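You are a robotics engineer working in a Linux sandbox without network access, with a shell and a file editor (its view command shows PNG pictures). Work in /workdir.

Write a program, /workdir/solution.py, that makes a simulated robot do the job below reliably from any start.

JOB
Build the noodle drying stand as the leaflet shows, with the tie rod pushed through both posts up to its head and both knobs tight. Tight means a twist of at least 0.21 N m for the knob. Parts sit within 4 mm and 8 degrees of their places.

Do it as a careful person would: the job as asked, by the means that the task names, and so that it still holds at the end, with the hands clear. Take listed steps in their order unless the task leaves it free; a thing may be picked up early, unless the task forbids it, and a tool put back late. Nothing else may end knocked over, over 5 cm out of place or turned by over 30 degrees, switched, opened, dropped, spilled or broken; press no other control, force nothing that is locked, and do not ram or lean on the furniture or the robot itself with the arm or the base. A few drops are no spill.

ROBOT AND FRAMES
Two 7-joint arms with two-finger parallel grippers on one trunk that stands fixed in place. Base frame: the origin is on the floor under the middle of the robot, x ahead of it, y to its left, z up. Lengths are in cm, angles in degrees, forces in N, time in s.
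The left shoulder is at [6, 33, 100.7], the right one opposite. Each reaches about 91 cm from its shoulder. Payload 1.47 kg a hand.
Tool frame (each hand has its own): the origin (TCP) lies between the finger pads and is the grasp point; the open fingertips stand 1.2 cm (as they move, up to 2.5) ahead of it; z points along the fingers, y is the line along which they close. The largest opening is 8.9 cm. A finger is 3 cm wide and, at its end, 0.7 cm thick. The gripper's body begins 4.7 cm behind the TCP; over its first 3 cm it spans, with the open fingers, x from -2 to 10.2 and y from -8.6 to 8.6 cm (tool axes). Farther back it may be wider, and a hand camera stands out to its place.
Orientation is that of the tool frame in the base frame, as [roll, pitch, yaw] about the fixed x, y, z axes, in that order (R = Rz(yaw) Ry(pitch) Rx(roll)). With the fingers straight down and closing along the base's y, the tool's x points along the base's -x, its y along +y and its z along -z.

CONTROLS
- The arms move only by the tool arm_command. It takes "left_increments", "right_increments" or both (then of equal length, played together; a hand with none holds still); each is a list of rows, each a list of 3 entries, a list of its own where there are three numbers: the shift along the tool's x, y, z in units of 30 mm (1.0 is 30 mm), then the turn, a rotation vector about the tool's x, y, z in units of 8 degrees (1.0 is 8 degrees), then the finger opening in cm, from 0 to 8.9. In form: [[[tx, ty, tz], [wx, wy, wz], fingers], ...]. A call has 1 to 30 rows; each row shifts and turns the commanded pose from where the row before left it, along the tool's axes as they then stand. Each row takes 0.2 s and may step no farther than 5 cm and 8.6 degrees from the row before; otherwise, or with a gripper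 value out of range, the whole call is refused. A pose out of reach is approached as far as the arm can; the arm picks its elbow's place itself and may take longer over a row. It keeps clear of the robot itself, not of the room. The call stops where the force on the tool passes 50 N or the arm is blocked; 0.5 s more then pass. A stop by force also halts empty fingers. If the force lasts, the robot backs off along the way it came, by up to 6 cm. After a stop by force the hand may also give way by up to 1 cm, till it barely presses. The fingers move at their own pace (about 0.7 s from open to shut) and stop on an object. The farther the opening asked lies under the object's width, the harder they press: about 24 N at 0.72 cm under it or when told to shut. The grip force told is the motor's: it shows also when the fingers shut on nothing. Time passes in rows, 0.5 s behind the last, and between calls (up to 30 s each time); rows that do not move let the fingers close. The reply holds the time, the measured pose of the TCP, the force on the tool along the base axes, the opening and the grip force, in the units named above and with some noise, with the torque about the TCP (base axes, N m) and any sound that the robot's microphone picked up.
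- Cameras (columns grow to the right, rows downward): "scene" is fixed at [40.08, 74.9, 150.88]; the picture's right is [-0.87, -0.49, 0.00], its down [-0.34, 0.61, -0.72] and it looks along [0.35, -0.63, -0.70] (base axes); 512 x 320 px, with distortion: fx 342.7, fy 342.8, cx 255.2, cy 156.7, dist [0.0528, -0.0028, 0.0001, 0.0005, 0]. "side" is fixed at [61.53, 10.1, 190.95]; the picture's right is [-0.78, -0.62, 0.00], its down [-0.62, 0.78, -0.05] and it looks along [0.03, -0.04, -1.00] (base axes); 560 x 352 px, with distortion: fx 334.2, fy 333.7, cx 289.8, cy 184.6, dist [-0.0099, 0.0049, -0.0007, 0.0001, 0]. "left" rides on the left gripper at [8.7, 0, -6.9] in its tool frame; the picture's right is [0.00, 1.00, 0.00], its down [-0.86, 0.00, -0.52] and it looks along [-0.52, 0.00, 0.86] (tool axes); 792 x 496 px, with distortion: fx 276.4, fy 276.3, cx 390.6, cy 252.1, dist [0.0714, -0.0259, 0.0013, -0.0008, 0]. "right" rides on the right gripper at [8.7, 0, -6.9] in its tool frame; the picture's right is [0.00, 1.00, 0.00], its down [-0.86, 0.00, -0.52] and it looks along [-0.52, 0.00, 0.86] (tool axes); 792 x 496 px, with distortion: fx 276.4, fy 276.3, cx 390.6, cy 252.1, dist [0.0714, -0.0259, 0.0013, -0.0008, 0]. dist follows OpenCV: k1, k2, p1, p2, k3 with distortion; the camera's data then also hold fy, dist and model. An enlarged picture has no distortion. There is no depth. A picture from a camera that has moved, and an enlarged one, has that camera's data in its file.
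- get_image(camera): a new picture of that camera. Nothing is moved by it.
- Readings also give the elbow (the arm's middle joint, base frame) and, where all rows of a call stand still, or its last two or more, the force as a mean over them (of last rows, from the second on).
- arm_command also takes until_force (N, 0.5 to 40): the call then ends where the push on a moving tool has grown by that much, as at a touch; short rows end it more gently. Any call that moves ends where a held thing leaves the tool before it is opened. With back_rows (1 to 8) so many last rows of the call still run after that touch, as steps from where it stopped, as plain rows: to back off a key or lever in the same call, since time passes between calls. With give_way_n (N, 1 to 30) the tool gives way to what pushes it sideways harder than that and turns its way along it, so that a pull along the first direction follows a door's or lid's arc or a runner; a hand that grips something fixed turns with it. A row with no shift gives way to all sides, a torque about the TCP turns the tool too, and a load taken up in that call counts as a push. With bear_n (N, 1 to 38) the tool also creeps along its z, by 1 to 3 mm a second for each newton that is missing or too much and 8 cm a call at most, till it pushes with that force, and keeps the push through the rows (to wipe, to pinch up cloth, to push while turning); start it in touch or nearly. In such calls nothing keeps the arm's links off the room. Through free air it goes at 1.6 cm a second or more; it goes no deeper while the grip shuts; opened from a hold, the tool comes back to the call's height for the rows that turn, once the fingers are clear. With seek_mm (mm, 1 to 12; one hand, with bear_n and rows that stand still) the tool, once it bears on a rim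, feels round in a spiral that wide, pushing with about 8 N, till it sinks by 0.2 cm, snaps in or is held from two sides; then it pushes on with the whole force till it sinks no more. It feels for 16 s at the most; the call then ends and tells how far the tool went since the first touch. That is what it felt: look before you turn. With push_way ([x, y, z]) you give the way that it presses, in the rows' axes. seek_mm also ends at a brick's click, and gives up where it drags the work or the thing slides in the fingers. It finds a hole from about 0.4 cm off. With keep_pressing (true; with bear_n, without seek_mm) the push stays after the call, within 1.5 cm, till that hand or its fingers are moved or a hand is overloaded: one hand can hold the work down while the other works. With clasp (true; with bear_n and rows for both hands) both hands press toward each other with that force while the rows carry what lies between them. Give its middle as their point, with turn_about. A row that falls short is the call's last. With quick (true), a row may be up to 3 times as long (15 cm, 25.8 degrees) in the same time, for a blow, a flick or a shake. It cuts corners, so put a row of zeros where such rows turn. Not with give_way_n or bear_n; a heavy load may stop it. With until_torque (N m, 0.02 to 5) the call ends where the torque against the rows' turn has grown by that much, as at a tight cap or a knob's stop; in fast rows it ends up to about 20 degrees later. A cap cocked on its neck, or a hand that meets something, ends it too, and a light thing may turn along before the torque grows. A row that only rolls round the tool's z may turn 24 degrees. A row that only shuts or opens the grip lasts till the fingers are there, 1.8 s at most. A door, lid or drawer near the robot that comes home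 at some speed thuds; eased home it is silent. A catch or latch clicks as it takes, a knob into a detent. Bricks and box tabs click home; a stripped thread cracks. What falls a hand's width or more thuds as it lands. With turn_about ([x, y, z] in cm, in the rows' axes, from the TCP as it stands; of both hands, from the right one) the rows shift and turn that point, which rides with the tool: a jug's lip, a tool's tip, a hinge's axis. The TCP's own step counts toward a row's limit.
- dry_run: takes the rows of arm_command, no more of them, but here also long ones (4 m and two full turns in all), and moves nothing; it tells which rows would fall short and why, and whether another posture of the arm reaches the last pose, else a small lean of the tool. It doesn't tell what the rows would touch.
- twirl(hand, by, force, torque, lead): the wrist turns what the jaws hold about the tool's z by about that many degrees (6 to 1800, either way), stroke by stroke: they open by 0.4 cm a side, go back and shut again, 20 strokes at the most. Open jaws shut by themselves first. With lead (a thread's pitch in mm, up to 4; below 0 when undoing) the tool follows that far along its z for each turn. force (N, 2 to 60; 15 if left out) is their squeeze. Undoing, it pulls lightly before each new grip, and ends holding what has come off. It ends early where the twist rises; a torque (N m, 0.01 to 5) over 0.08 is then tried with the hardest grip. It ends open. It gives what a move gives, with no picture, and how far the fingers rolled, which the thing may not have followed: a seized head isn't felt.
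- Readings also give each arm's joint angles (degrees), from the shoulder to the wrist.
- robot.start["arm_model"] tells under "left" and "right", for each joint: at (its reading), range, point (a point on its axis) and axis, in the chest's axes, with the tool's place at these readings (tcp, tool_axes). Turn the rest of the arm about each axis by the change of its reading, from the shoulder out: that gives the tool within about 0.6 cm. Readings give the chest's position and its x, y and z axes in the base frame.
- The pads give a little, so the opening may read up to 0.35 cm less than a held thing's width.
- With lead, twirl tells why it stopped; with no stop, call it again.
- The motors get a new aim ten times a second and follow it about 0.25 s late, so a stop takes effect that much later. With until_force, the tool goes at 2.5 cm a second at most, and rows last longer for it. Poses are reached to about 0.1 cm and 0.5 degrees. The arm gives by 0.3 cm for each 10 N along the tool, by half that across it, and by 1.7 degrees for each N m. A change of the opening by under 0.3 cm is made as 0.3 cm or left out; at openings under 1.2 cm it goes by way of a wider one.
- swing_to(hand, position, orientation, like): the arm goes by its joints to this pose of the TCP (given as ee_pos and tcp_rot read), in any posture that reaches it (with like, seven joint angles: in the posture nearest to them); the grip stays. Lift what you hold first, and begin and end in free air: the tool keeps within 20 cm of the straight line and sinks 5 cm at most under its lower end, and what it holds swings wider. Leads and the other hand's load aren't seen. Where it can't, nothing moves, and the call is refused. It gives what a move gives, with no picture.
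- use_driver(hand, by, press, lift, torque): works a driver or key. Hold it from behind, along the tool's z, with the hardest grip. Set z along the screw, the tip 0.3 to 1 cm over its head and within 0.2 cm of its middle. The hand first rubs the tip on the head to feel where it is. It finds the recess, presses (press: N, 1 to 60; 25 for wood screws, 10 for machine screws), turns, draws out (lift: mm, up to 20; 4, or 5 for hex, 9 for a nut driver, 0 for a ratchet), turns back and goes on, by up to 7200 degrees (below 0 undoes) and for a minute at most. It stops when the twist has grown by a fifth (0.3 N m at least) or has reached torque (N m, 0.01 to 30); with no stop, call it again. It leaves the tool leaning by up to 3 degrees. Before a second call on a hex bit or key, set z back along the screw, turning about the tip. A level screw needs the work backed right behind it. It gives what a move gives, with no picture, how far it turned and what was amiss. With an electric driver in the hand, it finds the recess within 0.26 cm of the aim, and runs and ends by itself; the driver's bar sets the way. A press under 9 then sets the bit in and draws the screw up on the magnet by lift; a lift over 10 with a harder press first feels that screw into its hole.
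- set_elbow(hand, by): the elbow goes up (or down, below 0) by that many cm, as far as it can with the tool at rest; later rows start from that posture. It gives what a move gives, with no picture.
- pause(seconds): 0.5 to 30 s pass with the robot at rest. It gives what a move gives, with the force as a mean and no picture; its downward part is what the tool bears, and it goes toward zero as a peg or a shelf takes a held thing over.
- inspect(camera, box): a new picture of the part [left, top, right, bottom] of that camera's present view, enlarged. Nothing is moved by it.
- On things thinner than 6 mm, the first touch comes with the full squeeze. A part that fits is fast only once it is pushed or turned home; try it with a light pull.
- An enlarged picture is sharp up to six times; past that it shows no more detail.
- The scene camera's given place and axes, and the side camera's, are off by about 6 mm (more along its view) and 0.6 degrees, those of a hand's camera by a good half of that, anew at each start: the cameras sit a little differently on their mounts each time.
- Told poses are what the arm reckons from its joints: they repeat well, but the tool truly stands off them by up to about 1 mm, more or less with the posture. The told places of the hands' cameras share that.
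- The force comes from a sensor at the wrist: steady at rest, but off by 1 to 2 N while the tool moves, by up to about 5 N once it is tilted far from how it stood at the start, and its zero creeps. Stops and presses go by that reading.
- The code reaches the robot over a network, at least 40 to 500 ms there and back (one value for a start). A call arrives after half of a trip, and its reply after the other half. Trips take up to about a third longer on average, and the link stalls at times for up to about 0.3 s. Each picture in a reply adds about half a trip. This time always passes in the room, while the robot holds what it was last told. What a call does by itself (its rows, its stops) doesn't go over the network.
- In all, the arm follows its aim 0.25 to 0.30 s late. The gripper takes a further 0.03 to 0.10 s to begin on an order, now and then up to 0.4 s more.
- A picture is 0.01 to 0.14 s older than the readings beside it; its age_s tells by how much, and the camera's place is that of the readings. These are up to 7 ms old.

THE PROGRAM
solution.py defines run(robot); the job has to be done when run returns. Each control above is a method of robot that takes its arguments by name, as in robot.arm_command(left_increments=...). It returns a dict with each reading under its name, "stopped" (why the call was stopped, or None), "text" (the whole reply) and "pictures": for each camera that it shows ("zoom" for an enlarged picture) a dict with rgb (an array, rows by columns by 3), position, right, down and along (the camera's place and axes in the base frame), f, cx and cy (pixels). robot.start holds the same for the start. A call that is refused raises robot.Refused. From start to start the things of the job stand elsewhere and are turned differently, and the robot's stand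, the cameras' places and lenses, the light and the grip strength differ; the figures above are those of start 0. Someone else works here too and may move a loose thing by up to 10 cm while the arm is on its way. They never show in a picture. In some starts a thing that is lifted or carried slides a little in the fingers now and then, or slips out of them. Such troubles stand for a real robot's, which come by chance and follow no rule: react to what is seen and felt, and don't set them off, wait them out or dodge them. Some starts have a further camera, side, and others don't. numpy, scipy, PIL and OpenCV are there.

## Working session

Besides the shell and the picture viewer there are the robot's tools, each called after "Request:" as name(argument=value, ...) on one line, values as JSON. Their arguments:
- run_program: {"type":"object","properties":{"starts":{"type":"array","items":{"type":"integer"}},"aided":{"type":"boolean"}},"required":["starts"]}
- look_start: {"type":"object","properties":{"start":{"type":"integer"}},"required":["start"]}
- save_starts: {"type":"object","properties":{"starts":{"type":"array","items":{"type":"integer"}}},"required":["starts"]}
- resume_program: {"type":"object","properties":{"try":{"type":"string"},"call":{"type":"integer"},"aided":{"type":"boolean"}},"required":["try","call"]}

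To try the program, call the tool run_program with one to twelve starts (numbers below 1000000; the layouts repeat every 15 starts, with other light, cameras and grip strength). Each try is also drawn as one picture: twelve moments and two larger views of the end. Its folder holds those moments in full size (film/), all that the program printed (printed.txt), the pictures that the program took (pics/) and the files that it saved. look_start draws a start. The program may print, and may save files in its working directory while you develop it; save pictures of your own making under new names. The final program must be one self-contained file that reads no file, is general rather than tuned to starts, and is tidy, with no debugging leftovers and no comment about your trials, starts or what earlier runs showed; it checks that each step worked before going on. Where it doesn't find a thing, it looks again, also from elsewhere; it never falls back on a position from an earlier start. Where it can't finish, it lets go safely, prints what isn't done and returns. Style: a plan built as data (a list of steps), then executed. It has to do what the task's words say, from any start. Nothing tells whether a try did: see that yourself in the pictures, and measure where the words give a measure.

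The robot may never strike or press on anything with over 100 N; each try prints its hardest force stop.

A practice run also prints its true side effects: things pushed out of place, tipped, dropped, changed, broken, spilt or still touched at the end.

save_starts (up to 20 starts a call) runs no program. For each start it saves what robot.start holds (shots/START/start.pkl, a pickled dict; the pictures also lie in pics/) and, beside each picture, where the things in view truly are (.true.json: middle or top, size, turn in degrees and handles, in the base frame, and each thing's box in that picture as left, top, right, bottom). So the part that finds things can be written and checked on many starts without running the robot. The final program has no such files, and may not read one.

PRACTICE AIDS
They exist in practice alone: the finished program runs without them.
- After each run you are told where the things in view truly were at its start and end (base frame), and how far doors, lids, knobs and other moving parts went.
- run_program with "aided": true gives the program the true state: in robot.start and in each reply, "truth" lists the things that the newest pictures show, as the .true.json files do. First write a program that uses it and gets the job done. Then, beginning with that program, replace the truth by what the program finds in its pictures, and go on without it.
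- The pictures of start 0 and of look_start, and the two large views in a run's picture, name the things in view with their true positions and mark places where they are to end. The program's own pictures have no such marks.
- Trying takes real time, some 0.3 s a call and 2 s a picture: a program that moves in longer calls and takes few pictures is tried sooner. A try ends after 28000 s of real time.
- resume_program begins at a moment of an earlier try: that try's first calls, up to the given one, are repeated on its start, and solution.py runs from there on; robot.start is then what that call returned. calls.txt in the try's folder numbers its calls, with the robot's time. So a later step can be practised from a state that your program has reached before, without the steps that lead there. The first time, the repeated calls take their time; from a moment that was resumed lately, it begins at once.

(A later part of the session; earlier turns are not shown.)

View /tmp/a.png

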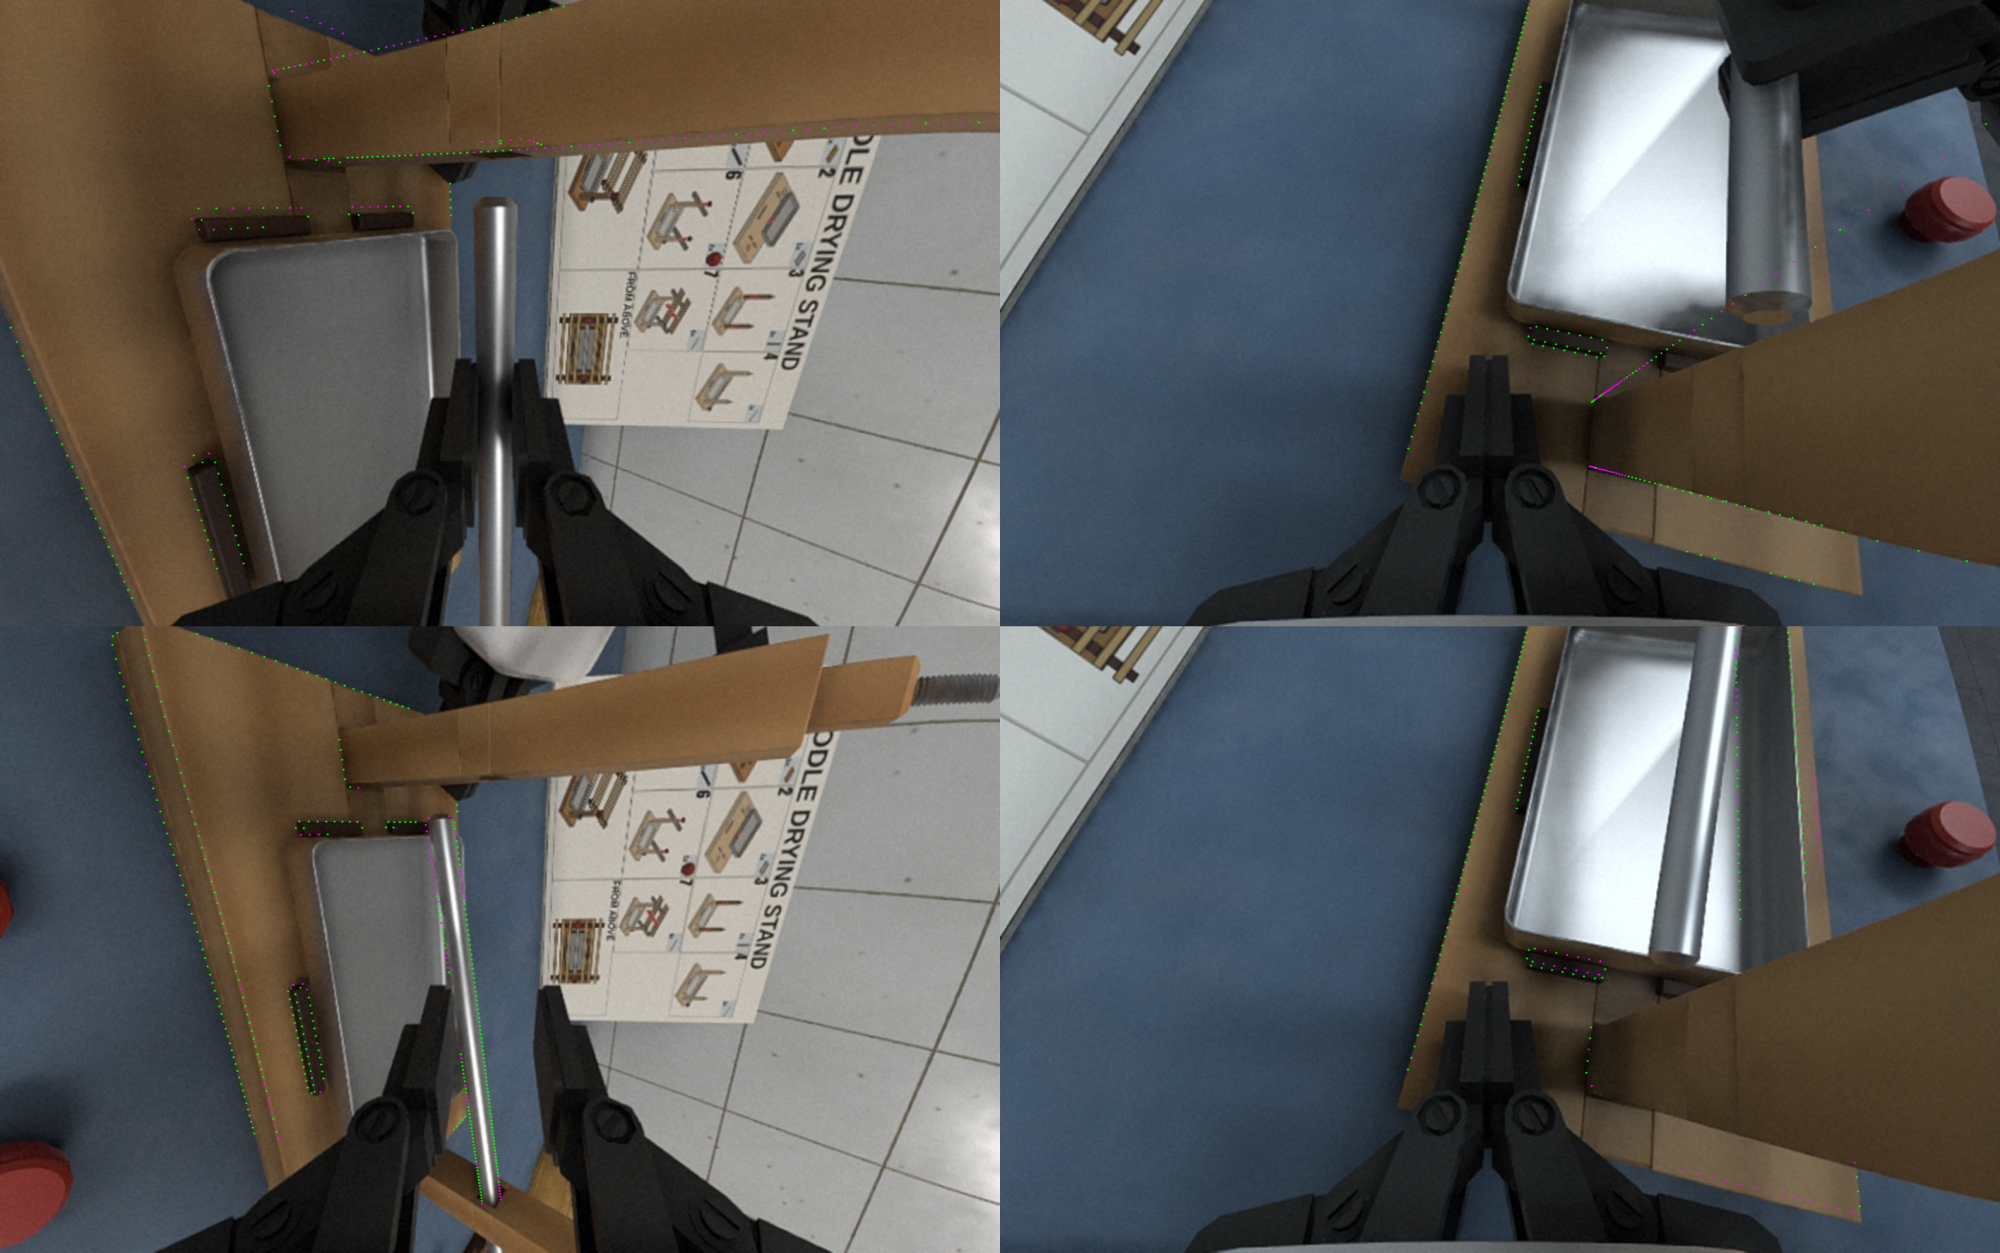

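```bash
cd /workdir && wc -l src/*.py && cat src/60_steps.py
```

```text
  110 src/10_geom.py
  191 src/20_models.py
  228 src/30_vision.py
  151 src/35_search.py
  164 src/40_motion.py
  280 src/50_job.py
  326 src/55_handling.py
  236 src/60_steps.py
  197 src/65_knobs.py
   57 src/90_plan.py
 1940 total

# ---------------------------------------------------------------- pan, posts and bars

def wall_grasps(pan):
    """Grasps of the pan by an end wall, the outer one first."""
    grasps = [pan.T @ turn @ pinch([-1.5, end * (PAN_Y - PAN_WALL)], 0, lean, 0.2, 0.6)
              for lean in (40, 45, 50, 30) for turn in turns(Z, 180) for end in ENDS]
    return [(T, 0.25) for T in sorted(grasps, key=lambda T: (T[1, 3] - pan.T[1, 3]) * pan.T[1, 3] < 0)]


def set_pan(job):
    """The pan is taken by one end wall and set between the cleats."""
    transfer = job.plan("pan", job.rig.hands, 1, wall_grasps, turns(Z, 180), lambda hand: facing(0, 40), 0.6)
    hand, pan = transfer.hand, transfer.part
    job.post_watcher(transfer, [0, -hand.sign * 8, 2], -hand.sign * 150, 70)
    job.pick(transfer)

    def above(height):
        return job.board.T @ transfer.seat @ pose(height * Z)

    job.move(hand, above(3) @ inv(pan.T))
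    job.lower(hand, above, 1.4, 4, droop=2)
    job.let_go(transfer, "pan")
    job.confirm(pan, job.look(hand))
    job.withdraw()


def stand_post(job, end):
    """A post is taken near its middle, turned upright and put into its socket."""
    seats = [pose([0, end * SOCKET_Y, -SOCKET_DEPTH]) @ turn for turn in turns(Z, 180)]
    transfer = job.plan("post", job.rig.hands, 1, lambda post: astride(post, (2.7, 5.2, 0.2, 7), (0, 10, -15, 20)),
                        seats, lambda hand: facing(0, 90), 0.55)
    hand, post = transfer.hand, transfer.part
    job.post_watcher(transfer, [0, end * SOCKET_Y, 3], -hand.sign * (100 if end != hand.sign else 130), 35)
    job.pick(transfer)

    def above(height):
        return job.board.T @ transfer.seat @ pose(height * Z)

    job.move(hand, above(SOCKET_DEPTH + 3) @ inv(post.T))
    job.lower(hand, above, SOCKET_DEPTH + 0.8, 8)
    job.let_go(transfer, ("post", end), -6 * hand.T[:3, 2])
    job.confirm(post, job.look(hand))
    job.withdraw()


def fit_bar(job, end):
    """A notched bar is taken at its middle, lowered over the post's stud, and draws the post upright."""
    def grasps(bar):
        """From its notched side."""
        return [(T, width) for T, width in astride(bar, (0, -2.5, 2.5), (45, 50, 35, 20))
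                if T[:3, 2] @ bar.T[:3, 2] < -0.5]

    seats = [pose([0, end * SOCKET_Y, SHOULDER_Z - SOCKET_DEPTH]) @ turn for turn in turns(Z, 180)]
    transfer = job.plan("bar", job.rig.hands, 1, grasps, seats, lambda hand: facing(0, 45), 0.55)
    hand, bar, post = transfer.hand, transfer.part, job.built["post", end]
    job.post_watcher(transfer, transfer.seat[:3, 3], -hand.sign * 135, 0)
    job.pick(transfer)

    def above(height):
        return pose(apply(post.T, (SHOULDER_Z + height) * Z), (job.board.T @ transfer.seat)[:3, :3])

    def sight_post():
        """From beside it, since the bar hides the post's top."""
        job.move(hand, shifted(above(5), 4 * hand.sign * Y) @ inv(bar.T))
        job.measure_load(hand, job.look(hand, [end]))
        hand.go(above(5) @ inv(bar.T))

    job.lower(hand, above, 3.8, 5, prepare=sight_post)
    hand.go(shifted(hand.T, (job.board.T @ transfer.seat - hand.T @ bar.T)[:3, 3] * [1, 1, 0]))
    job.let_go(transfer, ("bar", end))
    job.confirm(bar, job.look(hand, [end]))
    job.withdraw()


# ---------------------------------------------------------------- the tie rod

HOLE_HEIGHT = HOLE_Z - SOCKET_DEPTH


def hole_in(post, face):
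    """The middle of the cross hole on the post's left (1) or right (-1) face."""
    return apply(post.T, [0, face * np.sign(post.T[1, 1]) * POST_HALF, HOLE_Z])


def tie_rod_at(job, like, depth, dip=0.0):
    """The tie rod's pose, rolled like the given one, with its tip that deep behind the right post's outer face
    and dipping by that angle."""
    start = hole_in(job.built["post", -1], -1)
    way = unit(hole_in(job.built["post", 1], -1) - start)
    level = pose(start + (depth - TIE_LONG) * way, turn_onto(like[:3, 2], way) @ like[:3, :3])
    return about(start + POST_HALF * way, rot(np.cross(Z, way), dip)) @ level


def depth_of(job, T):
    return (inv(tie_rod_at(job, T, 0)) @ T)[2, 3]


def hold_board(job):
    """The left hand's fingertips press the board down at its far left corner, so that it cannot slide."""
    hand, corner = job.left, apply(job.board.T, [4.8, 13.5, 0])
    T = pinch(corner, -75, 50, 0, corner[2])
    hand.grip(0)
    job.travel(hand, shifted(T, 2 * Z))
    if not hand.feel(shifted(T, -0.5 * Z), 3):
        raise Trouble("the fingers missed the board")
    hand.play(hand.still(3), bear_n=20, keep_pressing=True, push_way=(-hand.T[2, :3]).tolist())


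def push_tie_rod(job, depth, dip):
    """Slides the held tie rod in. The posts lean with the drag and may bind, which drawing back undoes;
    if it stops twice at one depth, its tip is tried higher and lower."""
    hand, tilts, tilt, farthest = job.right, iter((-0.3, 0.3, -0.6, 0.6, -0.9, 0.9, 0, 0)), 0, -np.inf
    like, tool = hand.T @ hand.load.T, inv(hand.load.T)
    for force in (9, 9, 11, 11, 12, 12, 12, 12, 15):
        if not hand.feel(tie_rod_at(job, like, depth, dip + tilt) @ tool, force, 0.3):
            return
        reached = depth_of(job, hand.T @ hand.load.T)
        note("bound at", reached, tilt)
        ways = [tie_rod_at(job, like, reached - 0.9, dip + tilt) @ tool]
        tilt, farthest = next(tilts) if reached < farthest + 0.2 else tilt, max(farthest, reached)
        hand.go(*ways, tie_rod_at(job, like, reached - 0.9, dip + tilt) @ tool, step=0.5)
    raise Trouble("the tie rod does not slide in")


def enter_tie_rod(job):
    """The tie rod is pushed half way through the right post, which then holds it."""
    def grasps(tie):
        """Near its point of balance, the fingers leaning toward the tip."""
        return [(T, width) for T, width in astride(tie, [10.5 - TIE_LONG / 2], (50, 45, 35), (0, 20, -20), (1.15, 0.45))
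                if T[:3, 2] @ tie.T[:3, 2] > 0]

    seats = [pose([0, -SOCKET_Y - POST_HALF - 20, HOLE_HEIGHT], rot(X, -90)) @ turn for turn in turns(Z, 10)]
    transfer = job.plan("tie rod", [job.right], 1, grasps, seats, lambda hand: rot(Y, -15) @ facing(90, 50), 0.6)
    hand, tie = transfer.hand, transfer.part
    job.post_watcher(transfer, [0, -SOCKET_Y - 3, HOLE_HEIGHT], 170, 20)
    job.pick(transfer)

    def entered(depth):
        return tie_rod_at(job, job.board.T @ transfer.seat, depth)

    job.move(hand, entered(-3) @ inv(tie.T))
    job.aim(hand, lambda: entered(-0.8), [-1])
    hold_board(job)
    for depth, dip in ((1.5, 0), (4, 1.5), (13, 1.5), (15.7, 0.5)):
        push_tie_rod(job, depth, dip)
    hand.go(entered(15.3) @ inv(tie.T), within=0.15)
    job.let_go(transfer, "tie rod", 4 * Z - 2 * Y)


def is_threaded(job):
    """Measures how the tie rod hangs in the right post, and tells whether it passes through the left one too."""
    tie, pivot = job.built["tie rod"], job.on_board(0, -SOCKET_Y, HOLE_HEIGHT)[:3, 3]
    job.measure(tie, job.look(job.right), lambda T: doubt([0.1, 0.1, 0.2], 3, pose(apply(inv(T), pivot))),
                nudges(pose(pivot), turns=(9, 0, 3), step=0.25), 0.7)
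    hole = apply(inv(tie.T), hole_in(job.built["post", 1], -1))
    note("tie", untwist(inv(tie_rod_at(job, tie.T, 0)) @ tie.T), "hole", hole)
    return np.hypot(*hole[:2]) < 0.8 and hole[2] < TIE_LONG - 0.5


def thread_tie_rod(job):
    """The tie rod is taken anew between the posts and led through the left post."""
    hand, tie, span = job.right, job.built["tie rod"], 2 * SOCKET_Y
    if job.left.miss(home(job.left)) < 1:
        hold_board(job)
    way, point = tie.T[:3, 2], apply(tie.T, (TIE_LONG - max(7.8, depth_of(job, tie.T) - 18)) * Z)
    T = about(point, rot(way, -58)) @ pinch(point, heading(way), 12, 1.2, point[2] - 1.2)
    transfer = Transfer(hand, tie, inv(tie.T) @ T, None, 2 * TIE_RADIUS, 0.8)
    hand.opening = transfer.opening
    back = unit(-T[:3, 2] + way * (way @ T[:3, 2]))
    job.travel(hand, shifted(T, 6 * back))
    if not is_threaded(job):
        job.close_on(transfer, back)
        like, depth = hand.T @ tie.T, depth_of(job, hand.T @ tie.T)

        def entered(depth, dip=0):
            return tie_rod_at(job, like, depth, dip)

        hand.go(like @ pose(min(span - 1.5 - depth, 0) * Z) @ inv(tie.T), step=0.5)
        hand.go(entered(min(depth, span - 1.5), 1) @ inv(tie.T), step=0.5, turn=2)
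        push_tie_rod(job, span - 1.5, 1)
        job.aim(hand, lambda: entered(span - 0.9), [1])
        push_tie_rod(job, TIE_LONG - 0.7, 0)
        hand.go(shifted(hand.command, -0.3 * entered(0)[:3, 2]), within=0.15)
        job.let_go(transfer, "tie rod", 6 * back)
        if not is_threaded(job):
            raise Trouble("the tie rod has missed the left post")
    job.left.go(shifted(job.left.T, 3 * Z))


def seat_tie_rod(job):
    """The last bit is a tight fit: the left hand backs the right post while the right one presses the head home."""
    left, right, post, tie = job.left, job.right, job.built["post", -1], job.built["tie rod"]
    yaw, opening = heading(job.board.T[:3, 0]), 2 * POST_HALF + 1.4

    def backing(distance):
        return pose(apply(post.T, (HOLE_Z + 3.3) * Z), facing(yaw, 75)) @ pose(-(1.3 + distance) * Z)

    def pressing(gap):
        """The upper edge of the shut fingertips on the head, when that stands off the post by the gap."""
        middle = apply(tie_rod_at(job, tie.T, TIE_LONG - gap), -HEAD_LONG * Z)
        return pose(middle + 0.2 * Z, facing(yaw + 90, 65)) @ pose([-1.5, 0, -fingertip(0)])

    left.opening, right.opening = opening, 0.0
    job.travel(right, pressing(6))
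    job.travel(left, backing(9))
    gap = head_gap(job, job.look(left, [-1]))
    left.go(backing(3))
    left.feel(backing(0), 5, 0.5)
    left.grip(0)
    if abs(left.gap - 2 * POST_HALF) > 0.4:
        raise Trouble("the fingers did not close on the post")
    right.go(pressing(gap + 0.8))
    if not right.feel(pressing(-1.2), 6):
        raise Trouble("the fingers missed the tie rod's head")
    right.feel(pressing(-3.5), 36, 0.1)
    right.go(pressing(6), step=1)
    left.grip(opening)
    left.go(backing(9), step=2)
    if head_gap(job, job.look(left, [-1])) > 0.25:
        raise Trouble("the tie rod is not in up to its head")
    job.withdraw()


def head_gap(job, views):
    """Measures how far the tie rod's head stands off the right post."""
    tie = job.built.pop("tie rod")
    head = Part("tie rod's head", HEAD, tie_rod_at(job, tie.T, TIE_LONG))
    try:
        outward = [pose(-gap * head.T[:3, 2]) for gap in np.arange(0, 4, 0.3)]
        job.measure(head, views, lambda T: doubt([0.1, 0.1, 0.5], 0.5), outward)
        tie.T = tie_rod_at(job, tie.T, depth_of(job, head.T))
    finally:
        job.built["tie rod"] = tie
    note("head gap", TIE_LONG - depth_of(job, tie.T))
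    return TIE_LONG - depth_of(job, tie.T)
```

```bash
cd /workdir && cat src/55_handling.py
```

```text
# ---------------------------------------------------------------- handling parts

# How far a part that was just let go may be from its seat, along the board's axes.
SLACK = {"pan": (0.35, 0.35, 0.3), "post": (0.3, 0.3, 0.4), "bar": (1.4, 1.4, 0.3), "rod": (0.35, 0.3, 0.35)}


def pinch(point, yaw, lean, gap, floor):
    """The tool's pose with the lowest corner of its fingertips over the point, at the height floor."""
    R = facing(yaw, lean)
    corner = R @ [-np.clip(lean / 10, -1.5, 1.5), 0, fingertip(gap)]
    drop = fingertip(gap) * np.cos(np.radians(lean)) + 1.5 * abs(np.sin(np.radians(lean)))
    return pose([point[0] - corner[0], point[1] - corner[1], floor + drop], R)


def astride(part, stations, leans, rolls=(0,), depths=(0.72, 0.4)):
    """Grasps of a long part from above, as tool poses with the part's width between the fingers.

    stations are distances from the part's middle. The fingers lean along the part, roll about a round one,
    and reach that deep past its axis.
    """
    kind = KINDS[part.name]
    spine = part.T @ kind.spine
    if part.shape.rod:
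        spine = spine @ pose(R=rot(X, heading([spine[2, 2], -spine[2, 1]])))
    else:
        upward = {roll: (spine[:3, :3] @ rot(X, roll))[2, 2] for roll in range(0, 360, 90)}
        rolls = [roll for roll in upward if upward[roll] > max(upward.values()) - 0.4]
    for station, roll, lean, way, depth in itertools.product(stations, rolls, leans, (0, 180), depths):
        width = kind.breadth(roll)
        yield spine @ pose(station * X, rot(X, roll)) @ pinch([0, 0], way, lean, width, -depth), width


def way_out(T):
    """The direction nearest to straight up in which open fingers can leave a part."""
    return unit(Z - T[2, 1] * T[:3, 1] - 0.01 * T[:3, 2])


def turns(axis, step):
    return [pose(R=rot(axis, angle)) for angle in range(0, 360, step)]


class Transfer:
    """How a part is to be handled: by which hand, with the tool at which pose in the part's frame,
    and to which pose on the board."""

    def __init__(self, hand, part, grasp, seat, width, play):
        self.hand, self.part, self.grasp, self.seat = hand, part, grasp, seat
        self.width, self.opening = width, width + 2 * play


class Job(Workplace):
    """Picks parts up, brings them to their places, lets them go and checks them."""

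    def __init__(self, robot):
        super().__init__(robot)
        self.done, self.failed_grasps = set(), []

    # -- taking

    def transfers(self, hands, parts, grasps, seats, prefer, play):
        """The ways of handling one of the parts that are clear both where it lies and at one of the seats.

        grasps(part) gives tool poses and widths; seats are poses on the board that are all alike; prefer(hand) is
        the tool's best orientation there. The fingers open by play on each side, or by less where room is scarce.
        """
        for play, part, hand in itertools.product((play, 0.2), parts, hands):
            for T, width in grasps(part):
                if any(np.linalg.norm((T - F)[:3, 3]) < 2 and abs(T[:3, 1] @ F[:3, 1]) > 0.97
                       for F in self.failed_grasps):
                    continue
                alone = dict(gap=width + 2 * play, ignore=[part], other_at=[home(self.other(hand))])
                hover = shifted(T, 4 * way_out(T))
                if not (all(self.free(hand, step, 0.1, **alone) for step in steps_between(hover, T))
                        and self.free(hand, hover, 0.6, **alone)):
                    continue
                grasp = inv(part.T) @ T
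                for seat in sorted(seats, key=lambda seat: apart(self.board.T @ seat @ grasp, prefer(hand)))[:6]:
                    there = self.board.T @ seat @ grasp
                    if hand.arm.reaches(shifted(there, 4 * Z)) and self.free(hand, there, 0.1, **alone):
                        yield Transfer(hand, part, grasp, seat, width, play)

    def plan(self, name, hands, side, *wishes):
        """The best transfer of a loose part of that name: of one that may lie on others, or else of the one farthest
        to that side. If there is none, a part is first laid out better."""
        for attempt in range(2):
            parts = sorted((part for part in self.loose if part.name == name),
                           key=lambda part: (not part.askew, -side * part.T[1, 3]))
            if not parts:
                raise Trouble(f"no loose {name} is in sight")
            hands = sorted(hands, key=lambda hand: -hand.sign * parts[0].T[1, 3])
            for transfer in self.transfers(hands, parts, *wishes):
                return transfer
            if not attempt:
                self.lay_out(name, hands, *wishes)
        raise Trouble(f"no grasp of the {name} is clear")

    def lay_out(self, name, hands, grasps, *wishes):
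        """Moves a part to a bare place on the table from which the wishes can be met; a bar may be stood on end."""
        kind, views = KINDS[name], self.take_another_look()
        room = CELL * distance_transform_edt(np.pad(colour_map(views, "bare", self.table, 0, [])[0] > 0.5, 1))
        rests = kind.rests(0)[:4] + [pose(BAR_LONG / 2 * Z, rot(Y, way)) for way in (90, -90) if name == "bar"]
        spins = turns(Z, 20 if name in ("knob", "rod", "tie rod") else 360)
        spots = sorted(itertools.product((58, 66, 74), range(-56, 57, 4)),
                       key=lambda spot: np.hypot(2 * (spot[0] - 65), spot[1] - 40 * hands[0].sign))

        def seats(part, spot):
            lying, found = part.T, []
            for turn, rest in itertools.product(turns(Z, 90), rests):
                part.T = pose([*spot, self.table]) @ turn @ rest
                cells = ((apply(part.T, part.shape.points)[:, :2] - AREA[0]) / CELL + 1).astype(int)
                bare = room[tuple(cells.clip(0, np.subtract(room.shape, 1)).T)].min() > 2
                if bare and any(self.transfers(hands, [part], grasps, *wishes)):
                    found += [inv(self.board.T) @ part.T @ spin for spin in spins]
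            part.T = lying
            return found

        def any_grasps(part):
            if name in ("pan", "knob"):
                return grasps(part)
            return astride(part, (0, -2.5, 2.5, -5, 5, -8, 8), (45, 20, 0, 60), (0, 30, -30))

        for part in [part for part in self.loose if part.name == name]:
            for places in itertools.islice(filter(None, (seats(part, spot) for spot in spots)), 3):
                for transfer in self.transfers(self.hands_from(part.T[1, 3]), [part], any_grasps, places,
                                               lambda hand: facing(0, 45), 0.5):
                    return self.set_down(transfer)

    def set_down(self, transfer):
        hand, part, place = transfer.hand, transfer.part, self.board.T @ transfer.seat
        self.pick(transfer)
        self.move(hand, shifted(place, 3 * Z) @ inv(part.T))
        hand.feel(shifted(place, -0.6 * Z) @ inv(part.T), 2)
        self.let_go(transfer, None)
        self.withdraw(hand)

    def post_watcher(self, transfer, point, azimuth, elevation, nearest=22):
        """Sets the free hand where it sees that point on the board and is not in the other's way."""
        there = self.board.T @ transfer.seat @ transfer.grasp
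        busy = [transfer.part.T @ transfer.grasp, there, shifted(there, 7 * Z)]
        self.watch(self.other(transfer.hand), apply(self.board.T, point), azimuth, elevation, busy, nearest)

    def pick(self, transfer):
        """Takes up a loose part, which is measured on the way in: from beside it and from above."""
        hand, part = transfer.hand, transfer.part
        hand.opening = transfer.opening
        goal = part.T @ transfer.grasp
        outward, out = hand.sign * goal[:3, 1] * np.sign(goal[1, 1]), way_out(goal)
        lookouts = [shifted(goal, up * Z - back * X + aside * outward)
                    for up in (8, 5) for back in (0, 3, 6, 9) for aside in (8, -8)]
        self.travel(hand, next((T for T in lookouts if self.free(hand, T, 1.0)), shifted(goal, 4 * out)))
        views = [self.rig.look(hand)]
        self.measure(part, views, resting_doubt(part), slides(part, 6), good=0.93)
        self.move(hand, shifted(part.T @ transfer.grasp, 4 * out))
        views.append(self.rig.look(hand))
        self.measure(part, views, resting_doubt(part))
        if spots_seen(part, views, self.scene) < -0.3:
            best_fit(part, KINDS[part.name].twins(part.T), resting_doubt(part), views, self.scene)
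            raise Trouble(f"the {part.name} lies another way round than it seemed")
        self.close_on(transfer, out)
        hand.go(shifted(hand.T, 4 * Z), step=2)

    def close_on(self, transfer, out):
        """Brings the open fingers round the part, against that direction, and shuts them."""
        hand, part, goal = transfer.hand, transfer.part, transfer.part.T @ transfer.grasp
        hand.go(shifted(goal, 2.5 * out))
        self.failed_grasps.append(goal)
        if hand.feel(goal, 5, 0.5) and (hand.T - goal)[:3, 3] @ out > 0.25:
            raise Trouble(f"the fingers met something on their way to the {part.name}")
        hand.grip(0)
        if abs(hand.gap - transfer.width) > 0.4 or hand.gap < 0.1:
            raise Trouble(f"the fingers did not close on the {part.name}")
        self.failed_grasps.pop()
        self.forget(part)
        part.T, part.hand, part.gap = inv(hand.T) @ part.T, hand, hand.gap
        hand.load, hand.trail = part, [hand.command]

    def forget(self, part):
        self.loose = [other for other in self.loose if other is not part]
        self.built = {key: other for key, other in self.built.items() if other is not part}

    # -- measuring

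    def look(self, hand, ends=()):
        """Pictures from the working hand and the other; the board and its posts at these ends are measured."""
        views = [self.rig.look(h) for h in (hand, self.other(hand))]
        self.follow_stand(views)
        for end in ends:
            self.measure_upright(end, views)
        return views

    def measure_upright(self, end, views):
        """Measures how a post leans in its socket; by its bar, once it has one."""
        post, bar = self.built["post", end], self.built.get(("bar", end))
        upright = self.on_board(0, end * SOCKET_Y, -SOCKET_DEPTH)
        foot = upright[:3, 3]
        if bar:
            before = bar.T
            self.measure(bar, views, lambda T: doubt(0.3, [1, 1, 3]), nudges(upright, turns=(4, 4, 4), step=0.3), 0.73)
            post.T = about(foot, turn_onto(Z, bar.T[:3, 3] - foot)) @ upright
            if ("knob", end) in self.built:
                self.built["knob", end].T = shifted(self.built["knob", end].T, (bar.T - before)[:3, 3])
            note("bar on board", untwist(inv(self.board.T) @ bar.T))
        else:
            post.T = upright
            self.measure(post, views, lambda T: doubt([0.04, 0.04, 0.03], [1.5, 1.5, 0.5]),
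                         nudges(upright, turns=(3, 3, 0), step=0.3), 0.7)
            note("post on board", untwist(inv(self.board.T) @ post.T))

    def measure_load(self, hand, views, droop=0.7):
        """Measures how the held part sits in the fingers; it may have slid or turned between the pads."""
        pads = pose(1.5 * Z)
        self.measure(hand.load, views, lambda T: doubt([0.5, 0.1, 0.5], [droop, 3, droop], inv(T) @ pads),
                     nudges(pads, (1.2, 0, 1.2), (0, 21, 0)))

    # -- placing

    def aim(self, hand, target, ends=(), **options):
        """Brings the held part to the pose target(), by what the cameras show of it and of the stand."""
        for _ in range(3):
            hand.go(target() @ inv(hand.load.T))
            self.measure_load(hand, self.look(hand, ends), **options)
            goal = target() @ inv(hand.load.T)
            note("aim error", untwist(inv(target()) @ hand.T @ hand.load.T))
            if hand.miss(goal) < 0.4 and apart(hand.T, goal) < 2:
                break
        hand.go(goal)

    def lower(self, hand, above, hover, force, ends=(), prepare=lambda: None, **options):
        """Feels the held part down into its place; if it lands on a rim, it is lifted and aimed anew.

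        above(height) is the part's pose that far over its place. prepare() is called before each try.
        """
        for nudge in 0.12 * np.array([0 * X, 0 * X, X, -X, Y, -Y]):
            prepare()
            self.aim(hand, lambda: shifted(above(hover), nudge), ends, **options)
            hand.feel(shifted(above(-0.5), nudge) @ inv(hand.load.T), force)
            height = (hand.T @ hand.load.T - above(0))[2, 3]
            note("lowered to", height, untwist(inv(above(0)) @ hand.T @ hand.load.T))
            if height < 0.3:
                return
            hand.go(shifted(hand.T, max(hover + 0.3 - height, 0.3) * Z))
        raise Trouble(f"the {hand.load.name} does not go into its place")

    def unload(self, hand):
        """From now on the held part counts as built, if it has a place in the stand, or else as loose."""
        part = hand.load
        part.T, part.hand, part.askew, hand.load = hand.T @ part.T, None, True, None
        if part.key:
            self.built[part.key] = part
        else:
            self.loose.append(part)

    def let_go(self, transfer, key, away=None):
        """Opens the fingers and draws them off the part: by that shift, or else upward."""
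        hand, part = transfer.hand, transfer.part
        part.key, part.seat = key, transfer.seat
        self.unload(hand)
        hand.grip(transfer.opening)
        hand.go(shifted(hand.T, 4 * way_out(hand.T) if away is None else away), step=2)

    def confirm(self, part, views):
        """Checks that a part that was let go sits in its place."""
        self.measure(part, views, lambda T: doubt(0.3, 2), slides(part, 1.6), good=0.73)
        error = untwist(inv(self.board.T) @ part.T @ inv(pose(R=part.seat[:3, :3])))
        error[:3] -= part.seat[:3, 3]
        note(part.name, "lies", error)
        if (np.abs(error[:3]) > SLACK[part.name]).any() or np.linalg.norm(error[3:]) > 6:
            raise Trouble(f"the {part.name} is off its place by {error[:3].round(2)} cm")

    # -- when something goes wrong

    def put_back(self, hand):
        """Takes a held part back along the way it came, to where it was taken."""
        taken = hand.trail[0]
        hand.go(hand.command, *[T for T in hand.trail[::-1] if np.linalg.norm(T[:3, 3] - taken[:3, 3]) > 2.5])
        hand.feel(taken, 5)

    def clear_away(self):
        """Sets down what is held, opens the fingers and takes the hands home; one that steadies the work last."""
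        for hand in sorted((self.right, self.left), key=lambda hand: 1 if hand.load else 0 if hand.opening else 2):
            if hand.load and hand.trail and not hand.load.key:
                with contextlib.suppress(Trouble):
                    self.put_back(hand)
            if hand.load:
                self.unload(hand)
            if hand.opening < hand.gap - 0.05:
                hand.grip(hand.gap + 0.8)
            with contextlib.suppress(Trouble):
                self.back_off(hand)
                self.withdraw(hand)
        self.withdraw()

    def take_another_look(self):
        """Measures the stand and the loose parts anew, and checks the rods and any part that was just let go."""
        views = []
        self.withdraw()
        for hand in self.rig.hands:
            views += self.look_over(hand)
            self.withdraw(hand)
        self.follow_stand([views[len(views) // 2 - 1], views[-1]], 10)
        for key, part in list(self.built.items()):
            if part.name == "rod" or key not in self.done and part.name in SLACK:
                try:
                    self.confirm(part, views)
                    self.done.add(key)
                except Trouble:
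                    self.unbuild(part)
                    self.loose.append(part)
        note("views", self.board, views, self.scene)
        self.take_stock(views)
        for part in list(self.built.values())[-1:]:
            if part.name not in SLACK and not self.still_there(part, views):
                for fallen in find(KINDS[part.name], views, self.table, self.scene, 1):
                    self.unbuild(part)
                    self.loose.append(fallen)
        return views

    def unbuild(self, part):
        self.forget(part)
        self.done.discard(part.key)
        part.key = None


def note(*things):
    pass
```

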